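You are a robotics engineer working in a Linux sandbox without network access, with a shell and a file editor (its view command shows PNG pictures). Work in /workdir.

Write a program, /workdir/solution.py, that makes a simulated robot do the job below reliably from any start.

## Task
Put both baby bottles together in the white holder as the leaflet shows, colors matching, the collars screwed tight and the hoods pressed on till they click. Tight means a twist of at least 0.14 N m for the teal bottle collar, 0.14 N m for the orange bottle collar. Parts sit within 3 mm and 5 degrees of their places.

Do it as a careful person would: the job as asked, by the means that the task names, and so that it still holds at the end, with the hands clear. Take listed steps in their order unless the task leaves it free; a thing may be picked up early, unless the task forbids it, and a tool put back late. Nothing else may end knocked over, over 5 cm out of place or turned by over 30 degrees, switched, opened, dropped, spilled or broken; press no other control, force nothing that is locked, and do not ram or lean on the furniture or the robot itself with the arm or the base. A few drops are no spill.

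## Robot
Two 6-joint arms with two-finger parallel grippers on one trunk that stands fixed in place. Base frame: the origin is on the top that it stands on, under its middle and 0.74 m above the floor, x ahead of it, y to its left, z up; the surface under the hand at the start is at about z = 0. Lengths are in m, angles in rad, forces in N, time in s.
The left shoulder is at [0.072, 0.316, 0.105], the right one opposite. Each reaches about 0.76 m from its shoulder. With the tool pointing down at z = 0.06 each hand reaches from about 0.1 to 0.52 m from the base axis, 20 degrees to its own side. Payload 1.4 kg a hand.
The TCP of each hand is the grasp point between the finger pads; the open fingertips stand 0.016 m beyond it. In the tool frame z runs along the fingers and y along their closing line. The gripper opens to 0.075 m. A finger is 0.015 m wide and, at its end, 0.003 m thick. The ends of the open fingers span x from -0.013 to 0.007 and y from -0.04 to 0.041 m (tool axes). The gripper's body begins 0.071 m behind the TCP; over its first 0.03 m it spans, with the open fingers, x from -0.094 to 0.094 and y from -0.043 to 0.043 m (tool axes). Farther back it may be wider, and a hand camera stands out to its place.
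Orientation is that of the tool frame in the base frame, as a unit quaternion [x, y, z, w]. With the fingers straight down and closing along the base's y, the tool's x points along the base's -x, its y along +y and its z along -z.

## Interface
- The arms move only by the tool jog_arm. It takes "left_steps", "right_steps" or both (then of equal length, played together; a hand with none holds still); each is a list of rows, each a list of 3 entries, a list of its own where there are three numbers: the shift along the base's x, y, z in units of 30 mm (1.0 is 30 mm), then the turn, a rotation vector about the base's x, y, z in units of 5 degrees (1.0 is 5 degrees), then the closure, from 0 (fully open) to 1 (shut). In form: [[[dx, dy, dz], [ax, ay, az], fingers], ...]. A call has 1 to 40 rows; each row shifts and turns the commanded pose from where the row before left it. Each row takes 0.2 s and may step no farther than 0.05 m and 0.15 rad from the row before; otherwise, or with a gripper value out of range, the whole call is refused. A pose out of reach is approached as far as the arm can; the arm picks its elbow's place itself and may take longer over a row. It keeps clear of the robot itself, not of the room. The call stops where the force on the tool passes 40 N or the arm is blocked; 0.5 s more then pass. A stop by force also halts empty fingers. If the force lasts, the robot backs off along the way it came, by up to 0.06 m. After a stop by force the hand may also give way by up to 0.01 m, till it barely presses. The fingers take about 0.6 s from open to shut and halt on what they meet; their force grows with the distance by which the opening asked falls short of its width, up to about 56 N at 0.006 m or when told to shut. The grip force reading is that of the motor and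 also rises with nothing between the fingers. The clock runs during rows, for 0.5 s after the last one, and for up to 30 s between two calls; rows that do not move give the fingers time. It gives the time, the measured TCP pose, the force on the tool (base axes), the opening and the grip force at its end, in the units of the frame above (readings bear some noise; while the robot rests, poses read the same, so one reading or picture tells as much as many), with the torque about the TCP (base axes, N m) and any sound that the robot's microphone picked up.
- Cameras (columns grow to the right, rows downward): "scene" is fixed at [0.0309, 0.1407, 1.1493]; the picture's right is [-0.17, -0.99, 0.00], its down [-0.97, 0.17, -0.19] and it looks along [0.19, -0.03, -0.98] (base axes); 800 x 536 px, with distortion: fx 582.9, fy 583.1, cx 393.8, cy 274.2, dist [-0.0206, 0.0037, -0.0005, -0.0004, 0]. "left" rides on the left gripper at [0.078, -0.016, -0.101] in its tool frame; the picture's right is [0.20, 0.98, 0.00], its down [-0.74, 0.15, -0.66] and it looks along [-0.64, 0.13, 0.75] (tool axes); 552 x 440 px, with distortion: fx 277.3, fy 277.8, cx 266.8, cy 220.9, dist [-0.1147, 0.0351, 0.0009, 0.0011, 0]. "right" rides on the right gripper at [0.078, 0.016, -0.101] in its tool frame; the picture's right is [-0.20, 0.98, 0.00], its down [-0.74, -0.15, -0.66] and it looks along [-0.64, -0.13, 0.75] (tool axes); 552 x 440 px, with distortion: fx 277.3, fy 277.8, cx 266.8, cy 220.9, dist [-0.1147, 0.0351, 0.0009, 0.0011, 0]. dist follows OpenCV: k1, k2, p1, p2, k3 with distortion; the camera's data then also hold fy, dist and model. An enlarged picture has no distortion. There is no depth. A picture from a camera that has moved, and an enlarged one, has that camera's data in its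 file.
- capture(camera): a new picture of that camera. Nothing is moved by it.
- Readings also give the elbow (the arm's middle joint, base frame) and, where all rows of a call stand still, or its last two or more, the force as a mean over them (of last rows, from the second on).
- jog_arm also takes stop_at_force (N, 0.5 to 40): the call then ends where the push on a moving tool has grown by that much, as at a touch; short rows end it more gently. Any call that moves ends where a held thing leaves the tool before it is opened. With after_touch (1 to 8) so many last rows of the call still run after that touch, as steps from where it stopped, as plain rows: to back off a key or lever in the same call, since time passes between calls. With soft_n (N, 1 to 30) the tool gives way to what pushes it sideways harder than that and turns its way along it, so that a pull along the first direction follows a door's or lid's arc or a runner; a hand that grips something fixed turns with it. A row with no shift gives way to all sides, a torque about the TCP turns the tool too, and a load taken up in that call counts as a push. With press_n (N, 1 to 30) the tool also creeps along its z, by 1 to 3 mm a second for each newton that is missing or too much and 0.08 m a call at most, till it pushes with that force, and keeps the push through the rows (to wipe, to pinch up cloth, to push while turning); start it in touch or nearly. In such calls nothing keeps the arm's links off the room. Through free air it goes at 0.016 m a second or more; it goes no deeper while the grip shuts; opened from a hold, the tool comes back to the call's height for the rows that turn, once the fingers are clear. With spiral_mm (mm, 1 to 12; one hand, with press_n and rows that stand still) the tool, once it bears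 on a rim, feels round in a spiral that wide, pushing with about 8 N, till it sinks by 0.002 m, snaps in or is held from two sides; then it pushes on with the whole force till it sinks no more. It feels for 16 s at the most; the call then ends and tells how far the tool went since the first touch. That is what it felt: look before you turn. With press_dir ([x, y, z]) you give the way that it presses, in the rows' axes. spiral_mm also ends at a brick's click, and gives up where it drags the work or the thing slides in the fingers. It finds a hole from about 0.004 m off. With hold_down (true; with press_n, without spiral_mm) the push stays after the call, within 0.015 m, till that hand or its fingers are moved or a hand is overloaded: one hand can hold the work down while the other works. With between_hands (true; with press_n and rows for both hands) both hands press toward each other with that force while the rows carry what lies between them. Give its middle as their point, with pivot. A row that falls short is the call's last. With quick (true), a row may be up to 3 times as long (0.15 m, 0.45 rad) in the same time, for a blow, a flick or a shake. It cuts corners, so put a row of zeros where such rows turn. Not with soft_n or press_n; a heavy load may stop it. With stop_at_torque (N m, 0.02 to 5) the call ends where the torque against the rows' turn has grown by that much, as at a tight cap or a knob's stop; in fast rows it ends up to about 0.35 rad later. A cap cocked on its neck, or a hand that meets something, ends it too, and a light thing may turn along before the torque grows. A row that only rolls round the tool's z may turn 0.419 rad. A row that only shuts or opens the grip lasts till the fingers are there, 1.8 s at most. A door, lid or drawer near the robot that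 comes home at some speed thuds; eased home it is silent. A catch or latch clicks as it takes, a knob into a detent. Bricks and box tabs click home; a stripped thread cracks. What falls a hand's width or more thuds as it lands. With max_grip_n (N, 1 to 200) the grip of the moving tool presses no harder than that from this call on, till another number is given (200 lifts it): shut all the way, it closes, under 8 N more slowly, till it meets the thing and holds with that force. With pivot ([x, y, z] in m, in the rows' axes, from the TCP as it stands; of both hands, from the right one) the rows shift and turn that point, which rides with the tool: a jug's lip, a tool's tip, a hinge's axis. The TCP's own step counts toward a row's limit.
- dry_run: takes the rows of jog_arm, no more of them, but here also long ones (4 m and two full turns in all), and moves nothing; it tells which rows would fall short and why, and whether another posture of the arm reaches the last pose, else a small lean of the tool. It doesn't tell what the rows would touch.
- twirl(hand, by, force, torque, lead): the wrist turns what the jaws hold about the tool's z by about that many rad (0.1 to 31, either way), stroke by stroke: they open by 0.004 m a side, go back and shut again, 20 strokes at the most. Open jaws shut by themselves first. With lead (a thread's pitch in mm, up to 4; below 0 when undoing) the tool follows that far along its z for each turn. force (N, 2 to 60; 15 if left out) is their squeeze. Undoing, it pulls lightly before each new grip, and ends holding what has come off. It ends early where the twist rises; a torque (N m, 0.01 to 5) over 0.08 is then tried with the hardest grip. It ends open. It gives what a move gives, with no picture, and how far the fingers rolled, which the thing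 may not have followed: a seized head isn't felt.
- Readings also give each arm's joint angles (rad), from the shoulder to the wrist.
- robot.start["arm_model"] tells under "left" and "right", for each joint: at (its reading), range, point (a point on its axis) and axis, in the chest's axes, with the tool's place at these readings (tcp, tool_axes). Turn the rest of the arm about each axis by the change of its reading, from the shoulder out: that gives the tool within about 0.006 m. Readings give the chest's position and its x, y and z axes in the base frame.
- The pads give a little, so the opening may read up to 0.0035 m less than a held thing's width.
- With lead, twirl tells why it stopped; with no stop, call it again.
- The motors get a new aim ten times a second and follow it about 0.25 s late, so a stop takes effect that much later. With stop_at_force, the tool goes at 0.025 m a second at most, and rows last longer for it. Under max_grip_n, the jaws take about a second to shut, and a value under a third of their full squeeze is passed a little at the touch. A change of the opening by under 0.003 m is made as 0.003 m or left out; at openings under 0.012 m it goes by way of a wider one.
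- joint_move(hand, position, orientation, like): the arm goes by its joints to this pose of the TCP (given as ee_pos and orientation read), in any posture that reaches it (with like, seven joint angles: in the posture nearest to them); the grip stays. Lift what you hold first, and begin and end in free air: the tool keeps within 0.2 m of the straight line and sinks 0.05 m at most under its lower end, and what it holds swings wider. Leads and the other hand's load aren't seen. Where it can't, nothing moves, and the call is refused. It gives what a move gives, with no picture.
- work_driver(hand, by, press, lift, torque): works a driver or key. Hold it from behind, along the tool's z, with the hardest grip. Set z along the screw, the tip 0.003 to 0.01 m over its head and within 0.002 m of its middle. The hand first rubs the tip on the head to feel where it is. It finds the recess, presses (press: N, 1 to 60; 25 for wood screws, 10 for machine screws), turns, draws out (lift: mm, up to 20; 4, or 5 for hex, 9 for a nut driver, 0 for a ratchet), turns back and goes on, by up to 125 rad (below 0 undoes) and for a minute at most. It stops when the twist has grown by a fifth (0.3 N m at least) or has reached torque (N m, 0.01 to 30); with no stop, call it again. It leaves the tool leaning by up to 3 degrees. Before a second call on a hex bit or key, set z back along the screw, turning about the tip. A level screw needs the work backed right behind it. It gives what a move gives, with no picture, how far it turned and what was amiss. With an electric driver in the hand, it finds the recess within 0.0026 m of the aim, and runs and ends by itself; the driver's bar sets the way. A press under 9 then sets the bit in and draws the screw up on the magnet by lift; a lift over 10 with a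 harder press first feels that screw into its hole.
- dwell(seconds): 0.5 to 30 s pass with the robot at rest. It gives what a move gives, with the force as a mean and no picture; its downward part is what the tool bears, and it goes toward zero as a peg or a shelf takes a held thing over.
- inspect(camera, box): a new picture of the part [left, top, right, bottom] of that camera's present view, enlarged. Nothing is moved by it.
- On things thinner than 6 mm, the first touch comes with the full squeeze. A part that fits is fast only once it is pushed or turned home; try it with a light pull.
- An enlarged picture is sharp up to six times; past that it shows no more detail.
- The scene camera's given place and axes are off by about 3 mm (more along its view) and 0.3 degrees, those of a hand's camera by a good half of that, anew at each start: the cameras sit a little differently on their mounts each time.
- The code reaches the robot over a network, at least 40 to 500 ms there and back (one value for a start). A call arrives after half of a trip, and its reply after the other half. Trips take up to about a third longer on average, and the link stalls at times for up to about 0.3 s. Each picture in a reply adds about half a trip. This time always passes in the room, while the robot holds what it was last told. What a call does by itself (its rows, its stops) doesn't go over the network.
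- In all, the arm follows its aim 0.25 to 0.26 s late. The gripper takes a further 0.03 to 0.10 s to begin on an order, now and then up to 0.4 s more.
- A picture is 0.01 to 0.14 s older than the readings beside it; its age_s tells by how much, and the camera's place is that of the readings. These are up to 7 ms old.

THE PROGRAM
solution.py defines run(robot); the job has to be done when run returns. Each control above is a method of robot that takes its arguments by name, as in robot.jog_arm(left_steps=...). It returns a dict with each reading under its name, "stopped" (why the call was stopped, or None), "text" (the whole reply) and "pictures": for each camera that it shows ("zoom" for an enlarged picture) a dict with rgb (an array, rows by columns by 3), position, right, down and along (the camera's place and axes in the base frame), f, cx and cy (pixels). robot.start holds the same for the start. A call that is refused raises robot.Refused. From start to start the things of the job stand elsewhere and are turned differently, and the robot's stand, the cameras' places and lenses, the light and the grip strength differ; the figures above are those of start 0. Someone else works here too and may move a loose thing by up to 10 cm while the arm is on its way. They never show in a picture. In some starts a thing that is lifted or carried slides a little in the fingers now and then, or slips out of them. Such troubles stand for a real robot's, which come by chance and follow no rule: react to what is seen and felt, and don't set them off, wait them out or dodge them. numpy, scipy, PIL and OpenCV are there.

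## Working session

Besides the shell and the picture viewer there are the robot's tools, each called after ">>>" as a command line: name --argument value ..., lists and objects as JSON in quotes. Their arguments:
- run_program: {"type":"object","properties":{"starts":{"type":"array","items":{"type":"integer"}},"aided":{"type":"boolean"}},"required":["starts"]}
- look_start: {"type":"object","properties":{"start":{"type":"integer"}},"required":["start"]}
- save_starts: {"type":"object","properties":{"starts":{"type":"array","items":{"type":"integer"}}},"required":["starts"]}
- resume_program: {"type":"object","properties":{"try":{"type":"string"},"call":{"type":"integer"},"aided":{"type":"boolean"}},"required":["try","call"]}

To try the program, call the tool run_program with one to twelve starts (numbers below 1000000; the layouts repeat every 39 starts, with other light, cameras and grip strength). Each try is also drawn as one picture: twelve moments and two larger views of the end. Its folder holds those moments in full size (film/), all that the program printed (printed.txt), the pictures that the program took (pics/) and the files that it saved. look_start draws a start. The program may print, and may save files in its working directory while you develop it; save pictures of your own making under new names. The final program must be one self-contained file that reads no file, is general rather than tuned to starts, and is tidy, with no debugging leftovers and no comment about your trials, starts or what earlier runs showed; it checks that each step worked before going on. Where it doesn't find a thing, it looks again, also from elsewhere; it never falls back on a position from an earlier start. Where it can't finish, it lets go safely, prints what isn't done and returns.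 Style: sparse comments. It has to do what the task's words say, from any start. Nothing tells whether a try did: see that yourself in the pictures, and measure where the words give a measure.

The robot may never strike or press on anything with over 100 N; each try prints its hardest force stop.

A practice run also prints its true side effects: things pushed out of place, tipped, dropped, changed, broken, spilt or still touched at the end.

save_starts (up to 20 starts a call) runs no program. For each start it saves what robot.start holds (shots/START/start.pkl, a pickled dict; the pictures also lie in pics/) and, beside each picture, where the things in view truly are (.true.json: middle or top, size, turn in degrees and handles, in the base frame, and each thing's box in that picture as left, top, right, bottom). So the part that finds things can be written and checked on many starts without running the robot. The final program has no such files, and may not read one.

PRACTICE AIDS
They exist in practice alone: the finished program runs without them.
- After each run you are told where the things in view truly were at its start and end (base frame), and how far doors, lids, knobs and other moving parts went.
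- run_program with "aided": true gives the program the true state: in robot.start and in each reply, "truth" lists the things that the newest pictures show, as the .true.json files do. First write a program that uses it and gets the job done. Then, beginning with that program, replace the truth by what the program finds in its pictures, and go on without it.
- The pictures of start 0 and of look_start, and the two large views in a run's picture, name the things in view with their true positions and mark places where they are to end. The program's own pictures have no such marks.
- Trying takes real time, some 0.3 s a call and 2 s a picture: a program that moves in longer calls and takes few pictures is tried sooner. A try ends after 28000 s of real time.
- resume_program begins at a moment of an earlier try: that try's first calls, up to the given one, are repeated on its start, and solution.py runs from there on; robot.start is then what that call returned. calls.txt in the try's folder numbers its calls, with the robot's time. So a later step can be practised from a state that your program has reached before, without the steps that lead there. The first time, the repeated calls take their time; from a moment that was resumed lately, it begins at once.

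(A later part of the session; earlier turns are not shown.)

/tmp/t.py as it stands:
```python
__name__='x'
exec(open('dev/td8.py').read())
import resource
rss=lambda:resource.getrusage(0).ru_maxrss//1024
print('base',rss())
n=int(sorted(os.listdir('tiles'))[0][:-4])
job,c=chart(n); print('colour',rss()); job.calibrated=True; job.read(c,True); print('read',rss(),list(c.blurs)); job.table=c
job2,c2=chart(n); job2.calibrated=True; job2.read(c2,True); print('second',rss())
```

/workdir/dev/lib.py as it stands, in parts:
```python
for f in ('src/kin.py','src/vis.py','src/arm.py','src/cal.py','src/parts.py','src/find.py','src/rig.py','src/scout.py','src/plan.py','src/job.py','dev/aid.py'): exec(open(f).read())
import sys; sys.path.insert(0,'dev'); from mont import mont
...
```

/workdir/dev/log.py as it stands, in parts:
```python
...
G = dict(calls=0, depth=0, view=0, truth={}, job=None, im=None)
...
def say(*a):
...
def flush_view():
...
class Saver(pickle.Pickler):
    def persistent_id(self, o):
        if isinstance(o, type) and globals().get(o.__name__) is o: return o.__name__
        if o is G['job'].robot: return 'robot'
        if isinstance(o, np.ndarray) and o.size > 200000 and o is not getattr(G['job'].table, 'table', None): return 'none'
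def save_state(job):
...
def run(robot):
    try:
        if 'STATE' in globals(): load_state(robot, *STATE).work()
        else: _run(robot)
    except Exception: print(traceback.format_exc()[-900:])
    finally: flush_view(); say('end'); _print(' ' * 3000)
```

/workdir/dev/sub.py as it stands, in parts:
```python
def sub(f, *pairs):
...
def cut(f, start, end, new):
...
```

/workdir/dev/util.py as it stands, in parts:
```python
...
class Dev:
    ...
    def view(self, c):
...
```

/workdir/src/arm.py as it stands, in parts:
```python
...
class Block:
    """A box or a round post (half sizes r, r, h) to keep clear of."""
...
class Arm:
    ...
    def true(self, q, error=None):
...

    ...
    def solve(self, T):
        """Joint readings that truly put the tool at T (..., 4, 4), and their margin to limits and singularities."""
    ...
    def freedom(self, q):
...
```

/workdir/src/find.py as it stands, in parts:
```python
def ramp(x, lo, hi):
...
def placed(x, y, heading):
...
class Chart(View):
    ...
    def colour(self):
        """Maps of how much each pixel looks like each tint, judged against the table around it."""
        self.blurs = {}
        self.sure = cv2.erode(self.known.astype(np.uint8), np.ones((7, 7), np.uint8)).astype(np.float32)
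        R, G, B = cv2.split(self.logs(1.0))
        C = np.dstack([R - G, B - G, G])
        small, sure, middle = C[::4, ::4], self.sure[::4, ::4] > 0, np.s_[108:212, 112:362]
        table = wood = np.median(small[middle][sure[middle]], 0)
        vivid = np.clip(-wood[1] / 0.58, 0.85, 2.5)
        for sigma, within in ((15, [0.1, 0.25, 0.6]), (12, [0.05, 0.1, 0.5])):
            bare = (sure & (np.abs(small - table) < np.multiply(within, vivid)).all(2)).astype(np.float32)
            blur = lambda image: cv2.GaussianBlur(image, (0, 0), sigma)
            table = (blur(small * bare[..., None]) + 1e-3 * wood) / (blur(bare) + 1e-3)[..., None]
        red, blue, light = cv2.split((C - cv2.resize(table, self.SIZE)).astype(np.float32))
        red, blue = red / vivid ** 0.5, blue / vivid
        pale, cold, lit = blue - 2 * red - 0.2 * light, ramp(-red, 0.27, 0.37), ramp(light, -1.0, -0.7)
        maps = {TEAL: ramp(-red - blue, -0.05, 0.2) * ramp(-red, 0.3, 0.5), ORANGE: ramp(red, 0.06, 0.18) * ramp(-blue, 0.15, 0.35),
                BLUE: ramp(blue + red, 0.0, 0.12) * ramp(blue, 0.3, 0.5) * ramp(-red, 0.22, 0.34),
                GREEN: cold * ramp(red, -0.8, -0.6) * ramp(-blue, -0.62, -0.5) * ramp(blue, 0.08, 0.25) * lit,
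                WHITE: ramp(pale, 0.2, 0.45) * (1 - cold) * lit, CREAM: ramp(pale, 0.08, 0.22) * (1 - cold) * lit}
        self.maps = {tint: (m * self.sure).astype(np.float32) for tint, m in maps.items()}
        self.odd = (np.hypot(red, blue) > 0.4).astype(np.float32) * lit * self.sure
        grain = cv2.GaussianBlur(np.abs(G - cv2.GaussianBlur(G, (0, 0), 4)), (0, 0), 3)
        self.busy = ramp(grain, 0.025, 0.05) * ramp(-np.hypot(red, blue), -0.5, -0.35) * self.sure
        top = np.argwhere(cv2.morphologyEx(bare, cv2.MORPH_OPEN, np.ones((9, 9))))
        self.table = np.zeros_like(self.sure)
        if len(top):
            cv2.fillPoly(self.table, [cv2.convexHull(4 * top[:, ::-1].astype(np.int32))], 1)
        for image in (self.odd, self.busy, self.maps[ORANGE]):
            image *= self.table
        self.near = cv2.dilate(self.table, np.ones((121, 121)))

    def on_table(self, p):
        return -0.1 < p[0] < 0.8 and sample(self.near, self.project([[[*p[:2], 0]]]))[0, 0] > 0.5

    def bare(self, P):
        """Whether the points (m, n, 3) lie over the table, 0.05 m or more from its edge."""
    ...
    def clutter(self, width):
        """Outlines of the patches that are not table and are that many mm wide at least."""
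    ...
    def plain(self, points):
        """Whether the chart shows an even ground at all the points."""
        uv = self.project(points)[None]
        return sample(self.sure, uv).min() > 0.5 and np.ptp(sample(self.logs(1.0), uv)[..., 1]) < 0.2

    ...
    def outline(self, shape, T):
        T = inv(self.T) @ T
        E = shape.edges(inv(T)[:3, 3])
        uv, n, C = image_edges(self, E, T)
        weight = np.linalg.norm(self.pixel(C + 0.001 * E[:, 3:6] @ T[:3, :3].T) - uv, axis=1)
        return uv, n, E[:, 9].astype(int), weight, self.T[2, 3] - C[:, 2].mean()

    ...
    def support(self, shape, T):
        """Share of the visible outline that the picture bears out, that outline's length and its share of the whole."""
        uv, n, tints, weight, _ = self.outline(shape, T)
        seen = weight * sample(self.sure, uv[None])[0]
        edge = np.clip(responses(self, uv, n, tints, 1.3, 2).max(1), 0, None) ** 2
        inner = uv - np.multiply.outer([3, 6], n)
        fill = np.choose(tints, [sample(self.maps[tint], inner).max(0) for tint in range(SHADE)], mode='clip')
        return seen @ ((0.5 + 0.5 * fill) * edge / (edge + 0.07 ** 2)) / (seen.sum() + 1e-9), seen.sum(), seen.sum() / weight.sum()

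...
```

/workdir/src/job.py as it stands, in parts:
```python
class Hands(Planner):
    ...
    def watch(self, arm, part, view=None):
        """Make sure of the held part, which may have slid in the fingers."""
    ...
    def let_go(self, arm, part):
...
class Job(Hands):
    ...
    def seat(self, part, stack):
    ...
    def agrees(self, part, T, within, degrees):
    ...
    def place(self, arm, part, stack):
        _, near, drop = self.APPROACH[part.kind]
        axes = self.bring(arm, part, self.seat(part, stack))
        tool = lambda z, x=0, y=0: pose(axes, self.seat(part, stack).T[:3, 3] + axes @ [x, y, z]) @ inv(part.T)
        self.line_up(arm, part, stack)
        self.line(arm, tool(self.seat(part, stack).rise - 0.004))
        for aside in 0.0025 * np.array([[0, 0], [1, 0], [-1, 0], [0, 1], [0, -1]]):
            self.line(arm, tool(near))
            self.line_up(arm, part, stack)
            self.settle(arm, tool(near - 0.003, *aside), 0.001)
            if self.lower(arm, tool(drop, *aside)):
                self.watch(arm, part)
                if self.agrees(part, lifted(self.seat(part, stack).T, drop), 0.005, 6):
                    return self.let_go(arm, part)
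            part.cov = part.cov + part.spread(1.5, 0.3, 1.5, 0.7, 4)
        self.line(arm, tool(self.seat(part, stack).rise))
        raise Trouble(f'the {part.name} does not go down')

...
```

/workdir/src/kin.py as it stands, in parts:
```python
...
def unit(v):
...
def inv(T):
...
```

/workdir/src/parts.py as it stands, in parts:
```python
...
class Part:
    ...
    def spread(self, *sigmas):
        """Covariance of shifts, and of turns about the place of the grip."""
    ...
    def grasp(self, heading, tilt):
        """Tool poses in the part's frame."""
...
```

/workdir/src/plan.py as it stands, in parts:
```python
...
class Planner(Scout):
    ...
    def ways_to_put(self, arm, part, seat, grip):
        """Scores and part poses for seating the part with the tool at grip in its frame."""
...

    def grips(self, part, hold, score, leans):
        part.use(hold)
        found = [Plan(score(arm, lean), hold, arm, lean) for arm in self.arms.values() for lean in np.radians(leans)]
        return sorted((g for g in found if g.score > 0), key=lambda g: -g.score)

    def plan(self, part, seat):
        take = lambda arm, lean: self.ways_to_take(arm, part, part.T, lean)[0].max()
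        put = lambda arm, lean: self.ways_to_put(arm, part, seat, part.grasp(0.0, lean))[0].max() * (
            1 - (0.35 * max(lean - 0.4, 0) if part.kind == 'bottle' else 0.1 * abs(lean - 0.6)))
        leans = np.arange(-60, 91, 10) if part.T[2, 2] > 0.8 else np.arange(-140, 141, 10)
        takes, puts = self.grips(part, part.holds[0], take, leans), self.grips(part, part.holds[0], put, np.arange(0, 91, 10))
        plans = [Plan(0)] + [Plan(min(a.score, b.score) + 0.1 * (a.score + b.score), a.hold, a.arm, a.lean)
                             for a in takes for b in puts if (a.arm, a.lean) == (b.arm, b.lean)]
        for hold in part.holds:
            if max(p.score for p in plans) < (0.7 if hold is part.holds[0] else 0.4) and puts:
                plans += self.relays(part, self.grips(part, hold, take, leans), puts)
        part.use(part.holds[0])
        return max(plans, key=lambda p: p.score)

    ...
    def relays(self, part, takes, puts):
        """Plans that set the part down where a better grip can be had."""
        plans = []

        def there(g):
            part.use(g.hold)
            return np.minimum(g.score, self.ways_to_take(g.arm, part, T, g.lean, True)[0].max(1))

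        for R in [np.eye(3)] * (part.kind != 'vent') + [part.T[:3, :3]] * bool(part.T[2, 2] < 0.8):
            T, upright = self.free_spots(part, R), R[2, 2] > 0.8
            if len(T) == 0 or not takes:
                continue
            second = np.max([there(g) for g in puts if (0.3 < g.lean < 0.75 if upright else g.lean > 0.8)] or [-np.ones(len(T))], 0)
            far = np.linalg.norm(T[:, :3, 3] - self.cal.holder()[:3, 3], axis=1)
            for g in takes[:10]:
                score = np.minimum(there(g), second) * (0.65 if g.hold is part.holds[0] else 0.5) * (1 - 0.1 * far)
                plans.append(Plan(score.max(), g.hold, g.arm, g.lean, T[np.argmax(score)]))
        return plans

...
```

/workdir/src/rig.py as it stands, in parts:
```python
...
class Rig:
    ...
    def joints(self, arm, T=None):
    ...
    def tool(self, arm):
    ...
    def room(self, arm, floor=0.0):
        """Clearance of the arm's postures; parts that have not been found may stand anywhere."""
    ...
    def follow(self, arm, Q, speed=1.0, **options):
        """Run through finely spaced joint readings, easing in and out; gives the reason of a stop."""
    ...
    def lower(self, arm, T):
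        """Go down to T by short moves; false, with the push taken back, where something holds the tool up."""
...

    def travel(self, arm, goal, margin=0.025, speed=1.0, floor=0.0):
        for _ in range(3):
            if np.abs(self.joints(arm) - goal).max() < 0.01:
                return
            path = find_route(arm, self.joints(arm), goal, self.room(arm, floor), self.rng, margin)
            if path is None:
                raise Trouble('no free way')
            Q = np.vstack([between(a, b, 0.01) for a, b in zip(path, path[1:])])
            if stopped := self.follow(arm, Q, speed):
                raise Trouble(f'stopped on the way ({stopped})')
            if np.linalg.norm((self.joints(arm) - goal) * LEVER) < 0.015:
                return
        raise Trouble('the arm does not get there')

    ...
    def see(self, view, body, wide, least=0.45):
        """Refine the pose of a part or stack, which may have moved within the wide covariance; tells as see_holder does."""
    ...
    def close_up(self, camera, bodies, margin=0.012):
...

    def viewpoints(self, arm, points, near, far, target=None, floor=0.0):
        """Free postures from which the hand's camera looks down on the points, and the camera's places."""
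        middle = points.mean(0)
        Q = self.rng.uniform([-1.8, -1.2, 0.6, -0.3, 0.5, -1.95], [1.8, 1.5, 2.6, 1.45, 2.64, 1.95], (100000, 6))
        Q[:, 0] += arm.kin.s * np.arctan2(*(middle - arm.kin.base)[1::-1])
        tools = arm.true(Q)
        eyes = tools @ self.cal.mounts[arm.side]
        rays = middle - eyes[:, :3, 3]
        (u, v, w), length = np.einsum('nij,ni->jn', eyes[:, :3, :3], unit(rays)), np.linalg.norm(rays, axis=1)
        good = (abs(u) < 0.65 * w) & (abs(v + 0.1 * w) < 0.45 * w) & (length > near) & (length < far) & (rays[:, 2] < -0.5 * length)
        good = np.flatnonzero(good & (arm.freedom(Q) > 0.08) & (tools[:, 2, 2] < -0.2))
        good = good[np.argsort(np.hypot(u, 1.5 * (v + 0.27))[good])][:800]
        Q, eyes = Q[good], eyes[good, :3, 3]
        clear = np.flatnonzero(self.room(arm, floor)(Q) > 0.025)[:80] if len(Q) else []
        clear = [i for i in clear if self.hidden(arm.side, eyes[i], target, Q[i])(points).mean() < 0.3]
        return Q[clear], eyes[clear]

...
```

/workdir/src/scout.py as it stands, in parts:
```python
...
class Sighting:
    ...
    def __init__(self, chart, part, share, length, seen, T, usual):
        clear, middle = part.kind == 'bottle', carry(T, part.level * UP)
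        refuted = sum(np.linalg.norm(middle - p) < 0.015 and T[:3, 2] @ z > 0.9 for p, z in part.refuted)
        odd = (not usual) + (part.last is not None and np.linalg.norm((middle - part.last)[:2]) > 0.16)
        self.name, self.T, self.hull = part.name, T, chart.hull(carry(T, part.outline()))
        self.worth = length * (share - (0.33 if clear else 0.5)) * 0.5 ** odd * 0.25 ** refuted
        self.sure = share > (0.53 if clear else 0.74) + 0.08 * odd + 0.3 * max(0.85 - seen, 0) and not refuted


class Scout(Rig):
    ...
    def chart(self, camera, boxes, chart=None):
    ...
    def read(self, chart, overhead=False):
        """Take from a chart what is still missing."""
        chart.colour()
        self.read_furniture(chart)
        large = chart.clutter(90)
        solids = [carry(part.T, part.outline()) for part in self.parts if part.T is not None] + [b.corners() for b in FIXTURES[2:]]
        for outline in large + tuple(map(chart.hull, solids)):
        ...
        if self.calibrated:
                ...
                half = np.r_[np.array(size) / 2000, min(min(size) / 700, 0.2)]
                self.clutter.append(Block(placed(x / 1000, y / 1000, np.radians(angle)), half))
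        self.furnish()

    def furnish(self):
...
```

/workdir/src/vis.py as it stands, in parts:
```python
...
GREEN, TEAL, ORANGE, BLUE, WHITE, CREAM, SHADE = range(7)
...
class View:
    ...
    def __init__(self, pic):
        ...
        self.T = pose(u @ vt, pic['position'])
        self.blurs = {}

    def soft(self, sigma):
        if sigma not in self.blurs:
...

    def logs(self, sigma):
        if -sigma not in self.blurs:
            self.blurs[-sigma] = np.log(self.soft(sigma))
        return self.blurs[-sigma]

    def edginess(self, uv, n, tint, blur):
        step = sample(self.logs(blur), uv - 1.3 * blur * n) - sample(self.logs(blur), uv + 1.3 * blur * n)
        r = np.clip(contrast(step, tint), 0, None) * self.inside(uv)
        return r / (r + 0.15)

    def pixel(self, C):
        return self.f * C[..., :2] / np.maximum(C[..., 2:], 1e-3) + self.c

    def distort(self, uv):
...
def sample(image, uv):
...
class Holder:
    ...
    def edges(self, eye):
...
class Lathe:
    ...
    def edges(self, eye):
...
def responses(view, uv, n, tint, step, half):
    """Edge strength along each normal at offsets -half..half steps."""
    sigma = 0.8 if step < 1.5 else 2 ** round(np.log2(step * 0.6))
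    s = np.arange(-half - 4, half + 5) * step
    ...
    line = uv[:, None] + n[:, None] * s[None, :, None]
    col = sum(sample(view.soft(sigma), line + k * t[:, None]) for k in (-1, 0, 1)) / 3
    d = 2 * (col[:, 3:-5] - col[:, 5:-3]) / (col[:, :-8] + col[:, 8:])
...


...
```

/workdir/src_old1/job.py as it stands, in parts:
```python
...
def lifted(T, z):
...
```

```bash
cd /workdir && python - <<'E'
exec(open('dev/sub.py').read())
cut('src/vis.py','    def soft(self, sigma):','    def edginess','''    def logs(self, sigma):
        """The logarithm of the blurred picture; the last few are kept."""
        image = self.blurs.pop(sigma, None)
        if image is None:
            self.blurs = dict(list(self.blurs.items())[-2:])
            image = self.rgb.astype(np.float32)
            cv2.GaussianBlur(image, (0, 0), sigma, image)
            image += 12
            cv2.log(image, image)
        self.blurs[sigma] = image
        return image

''')
sub('src/vis.py',("sigma = 0.8 if step < 1.5 else","sigma = 1 if step < 1.5 else"),
("col = sum(sample(view.soft(sigma), line + k * t[:, None]) for k in (-1, 0, 1)) / 3","col = sum(np.exp(sample(view.logs(sigma), line + k * t[:, None])) for k in (-1, 0, 1)) / 3"))
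sub('src/find.py',
("""        R, G, B = cv2.split(self.logs(1.0))
        C = np.dstack([R - G, B - G, G])
""","""        C = cv2.transform(self.logs(1), np.array([[1, -1, 0], [0, -1, 1], [0, 1, 0]]))
        grain = cv2.GaussianBlur(np.abs(C[..., 2] - cv2.GaussianBlur(C[..., 2], (0, 0), 4)), (0, 0), 3)
"""),
("vivid = np.clip(-wood[1] / 0.58, 0.85, 2.5)","vivid = float(np.clip(-wood[1] / 0.58, 0.85, 2.5))"),
("""        red, blue, light = cv2.split((C - cv2.resize(table, self.SIZE)).astype(np.float32))
        red, blue = red / vivid ** 0.5, blue / vivid
""","""        C -= cv2.resize(table.astype(np.float32), self.SIZE)
        C /= np.float32([vivid ** 0.5, vivid, 1])
        red, blue, light = np.moveaxis(C, 2, 0)
"""),
("        maps = {TEAL:","        self.maps = {TEAL:"),
("""                BLUE: ramp""","""                     BLUE: ramp"""),("""                GREEN: cold""","""                     GREEN: cold"""),("""                WHITE: ramp(pale""","""                     WHITE: ramp(pale"""),
("        self.maps = {tint: (m * self.sure).astype(np.float32) for tint, m in maps.items()}\n","        for image in self.maps.values():\n            image *= self.sure\n"),
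("        grain = cv2.GaussianBlur(np.abs(G - cv2.GaussianBlur(G, (0, 0), 4)), (0, 0), 3)\n",""),
("self.table = np.zeros_like(self.sure)","self.table = np.zeros_like(self.sure, np.uint8)"),
("        self.near = cv2.dilate(self.table, np.ones((121, 121)))\n","""        self.near = cv2.dilate(self.table, np.ones((121, 121)))

    def shed(self):
        \"\"\"Free the colour maps.\"\"\"
        self.blurs, self.maps, self.odd, self.busy = {}, {}, None, None
"""),
("        self.blurs = {}\n        self.sure =","        self.sure ="),
("self.logs(1.0), uv)","self.logs(1), uv)"),
("        E = shape.edges(inv(T)[:3, 3])\n        uv, n, C","        E = shape.edges(inv(T)[:3, 3])\n        E = E[E[:, 9] != SHADE]\n        uv, n, C"),
(" for tint in range(SHADE)], mode='clip')"," for tint in range(SHADE)])"))
sub('src/scout.py',("                self.clutter.append(Block(placed(x / 1000, y / 1000, np.radians(angle)), half))\n","                self.clutter.append(Block(placed(x / 1000, y / 1000, np.radians(angle)), half))\n        chart.shed()\n"))
cut('src/rig.py','    def viewpoints(','        clear = np.flatnonzero(self.room','''    def glances(self, arm, middle, near, far):
        """Random postures from which the hand's camera looks down on a point: how far off its centre, joints, camera's place."""
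        Q = self.rng.uniform([-1.8, -1.2, 0.6, -0.3, 0.5, -1.95], [1.8, 1.5, 2.6, 1.45, 2.64, 1.95], (20000, 6))
        Q[:, 0] += arm.kin.s * np.arctan2(*(middle - arm.kin.base)[1::-1])
        tools = arm.true(Q)
        eyes = tools @ self.cal.mounts[arm.side]
        rays = middle - eyes[:, :3, 3]
        (u, v, w), length = np.einsum('nij,ni->jn', eyes[:, :3, :3], unit(rays)), np.linalg.norm(rays, axis=1)
        good = (abs(u) < 0.65 * w) & (abs(v + 0.1 * w) < 0.45 * w) & (length > near) & (length < far) & (rays[:, 2] < -0.5 * length)
        return np.c_[np.hypot(u, 1.5 * (v + 0.27)), Q, eyes[:, :3, 3]][good & (arm.freedom(Q) > 0.08) & (tools[:, 2, 2] < -0.2)]

    def viewpoints(self, arm, points, near, far, target=None, floor=0.0):
        """Free postures from which the hand's camera sees the points, and the camera's places."""
        found = np.vstack([self.glances(arm, points.mean(0), near, far) for _ in range(5)])
        _, Q, eyes = np.split(found[np.argsort(found[:, 0])][:800], [1, 7], 1)
''')
sub('src/rig.py',('''    def travel(self, arm, goal, margin=0.025, speed=1.0, floor=0.0):
        for _ in range(3):
            if np.abs(self.joints(arm) - goal).max() < 0.01:
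                return
''','''    def withdraw(self, arm):
        """Go straight up if the hand or its load is within something."""
        Q, free = arm.solve(lifted(self.tool(arm), np.arange(0, 0.17, 0.01)))
        Q = Q[:max(np.argmin(np.r_[free, -1] > -0.05), 1)]
        clear = self.room(arm)(Q)
        if len(Q) > 1 and clear[0] < -0.003:
            self.follow(arm, Q[:np.argmax(np.r_[clear, 1] > 0.003) + 1], 0.4)

    def travel(self, arm, goal, margin=0.025, speed=1.0, floor=0.0):
        for _ in range(3):
            if np.abs(self.joints(arm) - goal).max() < 0.01:
                return
            self.withdraw(arm)
'''))
sub('src/job.py',("""            if self.lower(arm, tool(drop, *aside)):
                self.watch(arm, part)
                if self.agrees(part, lifted(self.seat(part, stack).T, drop), 0.005, 6):
                    return self.let_go(arm, part)
""","""            if self.lower(arm, tool(drop, *aside)):
                if part.kind == 'collar':
                    self.see(self.close_up(arm.side, [part], 0.02), part, part.spread(4, 0.7, 4, 1.5, 12), 0.6)
                if self.agrees(part, lifted(self.seat(part, stack).T, drop), 0.005, 6):
                    return self.let_go(arm, part)
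"""))
sub('src/plan.py',("""        put = lambda arm, lean: self.ways_to_put(arm, part, seat, part.grasp(0.0, lean))[0].max() * (
            1 - (0.35 * max(lean - 0.4, 0) if part.kind == 'bottle' else 0.1 * abs(lean - 0.6)))
""","""        put = lambda arm, lean: self.ways_to_put(arm, part, seat, part.grasp(0.0, lean))[0].max() * self.sight(part, lean)
"""),
("    def grips(self, part, hold, score, leans):","""    def sight(self, part, lean):
        \"\"\"How well the hand's camera sees a part held at that lean meet its place.\"\"\"
        if part.kind == 'bottle':
            return np.interp(lean, [0.4, 0.55 if part.level > 0.1 else 0.9, 1.0], [1, 0.9, 0.3])
        return 1 - 0.1 * abs(lean - 0.6)

    def grips(self, part, hold, score, leans):"""),
("if (0.3 < g.lean < 0.75 if upright else g.lean > 0.8)]","if (0.3 < g.lean < 0.75 if upright else g.lean > 0.8)]"))
sub('dev/log.py',("finally: flush_view(); say('end');","finally: flush_view(); say('end', __import__('resource').getrusage(0).ru_maxrss // 1024, 'MB');"),
("o.size > 200000 and o is not getattr(G['job'].table, 'table', None)","o.size > 200000 and not any(o is getattr(G['job'].table, k, None) for k in ('table', 'near', 'known'))"))
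E
export OMP_NUM_THREADS=1; python /tmp/t.py; (python dev/td8.py 42 50 53 55 0 11 19 31 3 5 > /tmp/a.txt 2>&1 & python dev/td8.py 58 64 70 74 1 6 7 10 13 16 > /tmp/b.txt 2>&1; wait); cat /tmp/a.txt /tmp/b.txt | cut -c1-150
```

```text
base 80
colour 280
read 305 []
second 329
42 l0.92 h0.99 s0.94 pegs1 cl8 sve:hid 18s
50 l0.87 h0.99 s0.89 pegs1 cl12 tbo:hid?(1095,0)?(1094,0)?(4,0) 17s
53 l0.88 h0.92 s0.67 pegs1 cl11 sbo:MISS?(745,0)?(428,90)?(755,90)?(942,0) sve:MISS?(1353,4)?(1188,4) tte!BAD(223,0) tho:MISS?(2,0) 16s
55 l0.89 h0.99 s0.95 pegs1 cl7 16s
0 l0.89 h0.96 s0.82 pegs1 cl6 sbo:hid?(1156,0)?(1055,90)?(1077,90)?(10,0) 16s
11 l0.99 h0.88 s0.84 pegs1 cl10 oho:hid?(3,0) tbo:hid?(62,90)?(42,0)?(1110,0) tco:hid?(395,180)?(395,90)?(358,90) tho:MISS?(571,180)?(6,0) 16s
19 l0.85 h0.85 s0.83 pegs1 cl5 tve:hid?(756,0) tte:MISS?(799,13)?(791,52)?(8,13) 13s
31 l0.83 h0.95 s0.89 pegs1 cl13 sbo:MISS tte!BAD(372,65) tte:hid tco:hid?(344,90)?(352,90) 18s
3 l0.86 h0.95 s0.81 pegs1 cl8 sbo:hid oco:hid tve:hid tte!BAD(256,0) 16s
5 l0.88 pegs0 cl11 sve!BAD(304,0) tbo:hid?(1034,90)?(395,90) tve:hid?(947,0) 17s
58 l0.89 h0.99 s0.90 pegs1 cl13 18s
64 l0.97 h0.99 s0.87 pegs1 cl10 sbo:MISS?(936,0)?(18,0) tho:MISS?(12,0) 16s
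70 l0.65 h0.99 s0.94 pegs1 cl5 tte!BAD(161,65) tte:MISS?(3,0) 16s
74 l0.66 h0.64 s0.74 pegs1 cl33 oco!BAD(20,0) oho:hid?(914,180) tbo:hid?(1055,90) tve:hid 16s
1 l0.90 h0.92 s0.84 pegs1 cl6 sbo:MISS?(4,0) tco:hid tho:hid 13s
6 l0.83 h0.79 s0.86 pegs1 cl12 tve:hid?(1071,0) tco:hid?(341,90)?(330,90) 19s
7 l0.95 s0.68 pegs2 cl8 sbo:hid?(249,90) tbo:MISS?(4,0) 16s
10 l0.81 h0.82 s0.83 pegs2 cl11 sbo:hid?(1077,90) tte!BAD(193,0) tbo:hid?(977,90) 18s
13 l0.80 h0.83 s0.90 pegs1 cl11 oco:hid oho:hid tbo:hid tco:hid?(427,90)?(422,90)?(193,90) tho!BAD(189,180) 18s
16 l0.88 h0.97 s0.89 pegs1 cl7 oho:hid tbo:hid?(4,0) tco:hid?(23,90) 17s
```

```bash
cd /workdir && ls && wc -l src/*.py
```

```text
__pycache__
dev
mk
pics
pr
res
runs
shots
solution.py
src
src_old1
src_old2
start0
tiles
tpall
tr
v
vw
  233 src/arm.py
   83 src/cal.py
  177 src/find.py
  344 src/job.py
   97 src/kin.py
  157 src/parts.py
  137 src/plan.py
  275 src/rig.py
  230 src/scout.py
  278 src/vis.py
 2011 total
```

```bash
cd /workdir && cat src/vis.py
```

```text
TINT = np.array([[-.7, .7, .2], [-.75, .45, .45], [.7, 0, -.7], [-.65, 0, .75], [0, .3, .95], [-.4, .2, .9], [0, 0, 0]])
GREEN, TEAL, ORANGE, BLUE, WHITE, CREAM, SHADE = range(7)
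EITHER = np.array([0, 0, 0, 0, 0, 0.3, 1], np.float32)


def twist(x):
    return pose(rot(x[3:]), x[:3])


def untwist(T):
    return np.r_[T[:3, 3], rotvec(T[:3, :3])]


def carry(T, P):
    return np.asarray(P) @ T[:3, :3].T + T[:3, 3]


class View:
    """An undistorted picture with its camera."""

    def __init__(self, pic):
        self.rgb, self.f, self.c = pic['rgb'], pic['f'], np.array([pic['cx'], pic['cy']])
        self.h, self.w = self.rgb.shape[:2]
        self.k = pic.get('dist')
        if self.k is not None:
            K = lambda fy: np.array([[self.f, 0, self.c[0]], [0, fy, self.c[1]], [0, 0, 1]])
            self.rgb = cv2.undistort(self.rgb, K(pic['fy']), np.asarray(self.k, float), None, K(self.f))
        u, _, vt = np.linalg.svd(np.stack([pic['right'], pic['down'], pic['along']], 1))
        self.T = pose(u @ vt, pic['position'])
        self.blurs = {}

    def logs(self, sigma):
        """The logarithm of the blurred picture; the last few are kept."""
        image = self.blurs.pop(sigma, None)
        if image is None:
            self.blurs = dict(list(self.blurs.items())[-2:])
            image = self.rgb.astype(np.float32)
            cv2.GaussianBlur(image, (0, 0), sigma, image)
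            image += 12
            cv2.log(image, image)
        self.blurs[sigma] = image
        return image

    def edginess(self, uv, n, tint, blur):
        step = sample(self.logs(blur), uv - 1.3 * blur * n) - sample(self.logs(blur), uv + 1.3 * blur * n)
        r = np.clip(contrast(step, tint), 0, None) * self.inside(uv)
        return r / (r + 0.15)

    def pixel(self, C):
        return self.f * C[..., :2] / np.maximum(C[..., 2:], 1e-3) + self.c

    def distort(self, uv):
        r2 = np.minimum(np.sum((uv - self.c) ** 2, -1, keepdims=True) / self.f ** 2, 2)
        return uv if self.k is None else self.c + (uv - self.c) * (1 + self.k[0] * r2 + self.k[1] * r2 ** 2)

    def project(self, P):
        return self.pixel(carry(inv(self.T), P))

    def inside(self, uv, edge=2):
        return (uv[..., 0] > edge) & (uv[..., 0] < self.w - 1 - edge) & (uv[..., 1] > edge) & (uv[..., 1] < self.h - 1 - edge)

    def at_height(self, uv, z):
        d = np.concatenate([(np.asarray(uv, float) - self.c) / self.f, np.ones(np.shape(uv)[:-1] + (1,))], -1) @ self.T[:3, :3].T
        return self.T[:3, 3] + d * ((z - self.T[2, 3]) / d[..., 2:])


def sample(image, uv):
    uv = uv.astype(np.float32)
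    return cv2.remap(image, uv[..., 0], uv[..., 1], cv2.INTER_LINEAR, borderMode=cv2.BORDER_REPLICATE)


def circle_edge(r, z, tint, sign=1, n=48, centre=(0, 0)):
    """Edge samples: point, tangent, direction away from the tinted side, tint."""
    a = (np.arange(n) + 0.5) * 2 * np.pi / n
    out = np.stack([np.cos(a), np.sin(a), 0 * a], 1)
    return np.c_[r * out + [centre[0], centre[1], z], np.cross(UP, out), sign * out, np.full(n, tint)]


def line_edge(a, b, out, tint, n):
    a, b = np.asarray(a, float), np.asarray(b, float)
    t = ((np.arange(n) + 0.5) / n)[:, None]
    return np.c_[a + (b - a) * t, np.tile(np.r_[unit(b - a), out, tint], (n, 1))]


class Holder:
    HALF, TOP, HOLE, RING, BORE = (0.0996, 0.0476), 0.032, 0.052, 0.0377, 0.0305

    def edges(self, eye):
        (a, b), z = self.HALF, self.TOP
        E = []
        for x, tint in ((-self.HOLE, TEAL), (self.HOLE, ORANGE)):
            E += [circle_edge(self.RING, z, tint, 1, 48, (x, 0)), circle_edge(self.BORE, z, tint, -1, 32, (x, 0))]
        for s in (-1, 1):
            if s * eye[1] < b:
                E.append(line_edge([-a, s * b, z], [a, s * b, z], [0, s, 0], WHITE, 40))
            if s * eye[0] < a:
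                E.append(line_edge([s * a, -b, z], [s * a, b, z], [s, 0, 0], WHITE, 20))
        return np.vstack(E)

    def hides(self, eye, P, reach, grow):
        """Whether the points lie below the top and behind or inside the block."""
        d = P - eye
        ta, tb = (np.array([[-self.HALF[0], -self.HALF[1], 0], [*self.HALF, self.TOP + grow]])[:, None] - eye) / (d + 1e-12)
        return np.minimum(ta, tb).max(1) < np.minimum(np.maximum(ta, tb).min(1), reach)


class Lathe:
    """A solid of revolution; profile, rings (r, z, tint, side of the tint) and the creases seen from close by in mm."""

    def __init__(self, profile, tint, rings=(), creases=()):
        P = np.array(profile, float) / 1000
        self.P = np.vstack([[0, P[0, 1]], P, [0, P[-1, 1]]])
        self.step = np.diff(self.P, axis=0)
        self.normal = unit(self.step[:, ::-1] * [1, -1])
        self.tint = np.broadcast_to(tint, len(self.step))
        self.rings, self.radius, self.height = rings, P[:, 0].max(), P[-1, 1]
        self.close = [(r, z, SHADE, 0) for r, z in creases] + [ring for ring in rings if ring[3]]

    def hides(self, eye, P, reach=1.0, grow=0.0):
        """Whether the rays from the eye to P, times reach, pass through the solid."""
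        d = (P - eye)[:, None]
        keep = self.step[:, 1] > 0
        (r, z), (dr, dz) = self.P[:-1][keep].T, self.step[keep].T
        rise = np.where(np.abs(d[..., 2]) < 1e-9, 1e-9, d[..., 2])
        ta, tb = (z - eye[2]) / rise, (z + dz - eye[2]) / rise
        lo, hi = np.maximum(np.minimum(ta, tb), 0), np.minimum(np.maximum(ta, tb), np.reshape(reach, (-1, 1)))
        r0, r1 = r + grow + dr / dz * (eye[2] - z), dr / dz * rise
        a, b, c = np.sum(d[..., :2] ** 2, -1) - r1 ** 2, d[..., :2] @ eye[:2] - r0 * r1, eye[:2] @ eye[:2] - r0 ** 2
        mid = np.clip(-b / np.where(np.abs(a) < 1e-12, 1e-12, a), lo, hi)
        least = np.minimum.reduce([(a * t + 2 * b) * t + c for t in (lo, hi, mid)])
        return ((least < 0) & (lo < hi)).any(1)

    def edges(self, eye):
        E, rho, phi = [], np.hypot(*eye[:2]) + 1e-9, np.arctan2(eye[1], eye[0])
        facing = lambda C, n: n[0] * np.sum((eye - C[:, :3]) * C[:, 6:9], 1) + n[1] * (eye[2] - C[:, 2]) > 0
        for i in range(1, len(self.step)):
            (r, z), na, nb = self.P[i], self.normal[i - 1], self.normal[i]
            if na[0] * nb[1] - na[1] * nb[0] > 0:
                C = circle_edge(r, z, min(self.tint[i - 1:i + 1]), 1, int(r / 0.0005) + 8)
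                C = C[facing(C, na) != facing(C, nb)]
                C[:, 6:9] = unit(C[:, 6:9] * (na + nb)[0] + UP * (na + nb)[1])
                E.append(C)
            if nb[0] > 0 and abs(cos := (r - nb[1] * (eye[2] - z) / nb[0]) / rho) < 1:
                for a in (phi - np.arccos(cos), phi + np.arccos(cos)):
                    spun = lambda p: [p[0] * np.cos(a), p[0] * np.sin(a), p[1]]
                    n = int(np.linalg.norm(self.step[i]) / 0.003) + 1
                    E.append(line_edge(spun(self.P[i]), spun(self.P[i + 1]), spun(nb), self.tint[i], n))
        E = np.vstack(E)
        ray = unit(E[:, :3] - eye)
        out = unit(np.cross(ray, E[:, 3:6]))
        out *= np.sign(np.sum(out * E[:, 6:9], 1))[:, None]
        E = [E[~self.hides(eye, E[:, :3] + 0.0004 * out, 3.0)]]
        for r, z, tint, side in self.close if np.linalg.norm(eye) < 0.35 else self.rings:
            C = circle_edge(r / 1000, z / 1000, tint, -1, int(r * (2 if tint != SHADE else 1)) + 8)
            if side:
                C = C[np.sum(C[:, 6:9] * unit(C[:, :3] - eye), 1) > 0.2]
                C[:, 6:9] = -side * UP
            E.append(C[~self.hides(eye, C[:, :3] + 0.0015 * unit(eye - C[:, :3]))])
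        return np.vstack(E)


def image_edges(view, E, T):
    """Pixel, outward normal and camera point of edge samples E of a body at T in the camera frame."""
    C = carry(T, E[:, :3])
    uv = view.pixel(C)
    t = unit(view.pixel(C + 1e-4 * E[:, 3:6] @ T[:3, :3].T) - uv)
    n = np.stack([t[:, 1], -t[:, 0]], 1)
    away = view.pixel(C + 1e-4 * E[:, 6:9] @ T[:3, :3].T) - uv
    return uv, n * np.where(np.sum(n * away, 1) < 0, -1, 1)[:, None], C


def contrast(d, tint):
    """How strongly colour steps d (..., 3) speak for an edge of the tint; cream and shade may step either way."""
    either = np.maximum(EITHER[tint] * np.linalg.norm(d, axis=-1), (tint == CREAM) * 0.8 * np.abs(d[..., 0] - d[..., 2]))
    return np.maximum(np.sum(d * TINT[tint].astype(np.float32), -1), either - 0.03)


def responses(view, uv, n, tint, step, half):
    """Edge strength along each normal at offsets -half..half steps."""
    sigma = 1 if step < 1.5 else 2 ** round(np.log2(step * 0.6))
    s = np.arange(-half - 4, half + 5) * step
    t = np.stack([-n[:, 1], n[:, 0]], 1) * 1.5 * step
    line = uv[:, None] + n[:, None] * s[None, :, None]
    col = sum(np.exp(sample(view.logs(sigma), line + k * t[:, None])) for k in (-1, 0, 1)) / 3
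    d = 2 * (col[:, 3:-5] - col[:, 5:-3]) / (col[:, :-8] + col[:, 8:])
    return contrast(d, tint[:, None]) * view.inside(line[:, 4:-4])


def find_edges(view, uv, n, tint, step, half):
    """Offset in pixels of the likeliest edge on each normal, and its weight."""
    r = responses(view, uv, n, tint, step, half)
    k = np.arange(-half, half + 1)
    peak = np.zeros_like(r, bool)
    peak[:, 1:-1] = (r[:, 1:-1] >= r[:, :-2]) & (r[:, 1:-1] > r[:, 2:])
    strength = np.clip(r, 0, None) ** 2
    strength = strength / (strength + 0.12 ** 2)
    i = np.clip(np.argmax(peak * strength * np.exp(-(k / half) ** 2), 1), 1, 2 * half - 1)
    rows = np.arange(len(r))
    lo, mid, hi = r[rows, i - 1], r[rows, i], r[rows, i + 1]
    shift = np.clip(0.5 * (lo - hi) / np.minimum(lo - 2 * mid + hi, -1e-6), -0.5, 0.5)
    return (k[i] + shift) * step, peak[rows, i] * strength[rows, i]


def edge_jacobian(view, C, n, T):
    """Change of the normal offsets with a small twist of the body in its own frame."""
    g = np.c_[n, -np.sum(n * C[:, :2], 1) / C[:, 2]] * (view.f / C[:, 2:]) @ T[:3, :3]
    return np.c_[g, np.cross(carry(inv(T), C), g)]


def search(view, E, T, cov, rng, keep=3):
    """The poses near T, within its covariance, whose outline best follows the picture's edges."""
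    E = E[::len(E) // 130 + 1]
    uv, n, C = image_edges(view, E, T)
    val, vec = np.linalg.eigh(cov)
    root = vec * np.sqrt(np.clip(val, 0, None))
    _, reach, axes = np.linalg.svd(edge_jacobian(view, C, n, T) @ root / np.sqrt(len(E)), full_matrices=False)
    blur = float(np.clip(2 ** np.round(np.log2(reach[0] / 3 + 1e-3)), 1, 8))
    active = reach > blur / 2
    Z = rng.normal(0, 1.3, (1500, 6)) * active
    for _ in range(3):
        X = Z @ axes @ root.T
        P = view.pixel(carry(T, E[:, :3] @ np.swapaxes(rot(X[:, 3:]), 1, 2) + X[:, None, :3]))
        score = view.edginess(P, n, E[:, 9].astype(int), blur).mean(1) - 0.002 * np.sum(Z ** 2, 1)
        best = []
        for _ in range(keep):
            best.append(np.argmax(score))
            score[np.linalg.norm((Z - Z[best[-1]]) * reach, axis=1) < 2 * blur] -= 1
        Z = np.repeat(Z[best], 150, 0)
        Z += rng.normal(0, 1, Z.shape) * np.minimum(blur / (reach + 1e-6), 0.7) * (np.arange(len(Z)) % 150 > 0)[:, None]
        blur = max(blur / 2, 1.0)
    return X[best]


class Fit:
    """Pose of a shape in the camera frame from a prior (T, cov), with what the picture alone says about it."""

    def __init__(self, view, shape, T, cov, hidden, rng):
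        self.view, self.shape, self.prior, self.cov, self.hidden = view, shape, T, cov + np.eye(6) * 1e-10, hidden
        self.T, self.quality, self.seen, self.surprise = T, 0.0, 0.0, 0.0
        E, share = self.visible(T)
        if len(E) >= 15:
            tries = [self.refine(x) for x in search(view, E, T, cov, rng)]
            self.T, self.quality, self.seen, self.surprise, self.info = max(tries, key=lambda t: t[1] * t[2] - 0.002 * t[3])

    def visible(self, T):
        E = self.shape.edges(inv(T)[:3, 3])
        C = carry(T, E[:, :3])
        good = self.view.inside(self.view.pixel(C), 4) & (C[:, 2] > 0.02) & ~self.hidden(carry(self.view.T, C))
        return E[good], good.mean()

    def refine(self, x):
        stiff = np.linalg.inv(self.cov)
        for i, step in enumerate((2, 2, 1.4, 1, 1)):
            T = self.prior @ twist(x)
            if i in (0, 2):
                E, share = self.visible(T)
            if len(E) < 15:
                return T, 0.0, share, 0.0, np.zeros((6, 6))
            uv, n, C = image_edges(self.view, E, T)
            d, w = find_edges(self.view, uv, n, E[:, 9].astype(int), step, 4)
            J, dx = edge_jacobian(self.view, C, n, T), np.zeros(6)
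            for scale in (2, 1.4, 1, 1):
                weight = w / (1 + ((d - J @ dx) / (1.3 * step * scale)) ** 2) ** 2
                info = J.T @ (J * weight[:, None]) / 1.5
                dx = np.linalg.solve(info + stiff, J.T @ (weight * d) / 1.5 - stiff @ x)
            x = untwist(twist(x) @ twist(dx))
        quality = np.mean(np.minimum(2 * w, 1) * (np.abs(d - J @ dx) < 1.5))
        return self.prior @ twist(x), quality, share, x @ stiff @ x, info

    def tempered(self, prior, noise):
        """Log evidence, pose and covariance under another prior, allowing for errors of that covariance in what the picture says."""
        damp = np.linalg.inv(np.eye(6) + self.info @ noise)
        pull, info = damp @ (np.linalg.inv(self.cov) + self.info) @ untwist(inv(self.prior) @ self.T), damp @ self.info
        cov = np.linalg.solve(np.eye(6) + prior @ info, prior)
        evidence = (pull @ cov @ pull - np.linalg.slogdet(np.eye(6) + prior @ info)[1]) / 2
        return evidence, self.prior @ twist(cov @ pull), (cov + cov.T) / 2
```

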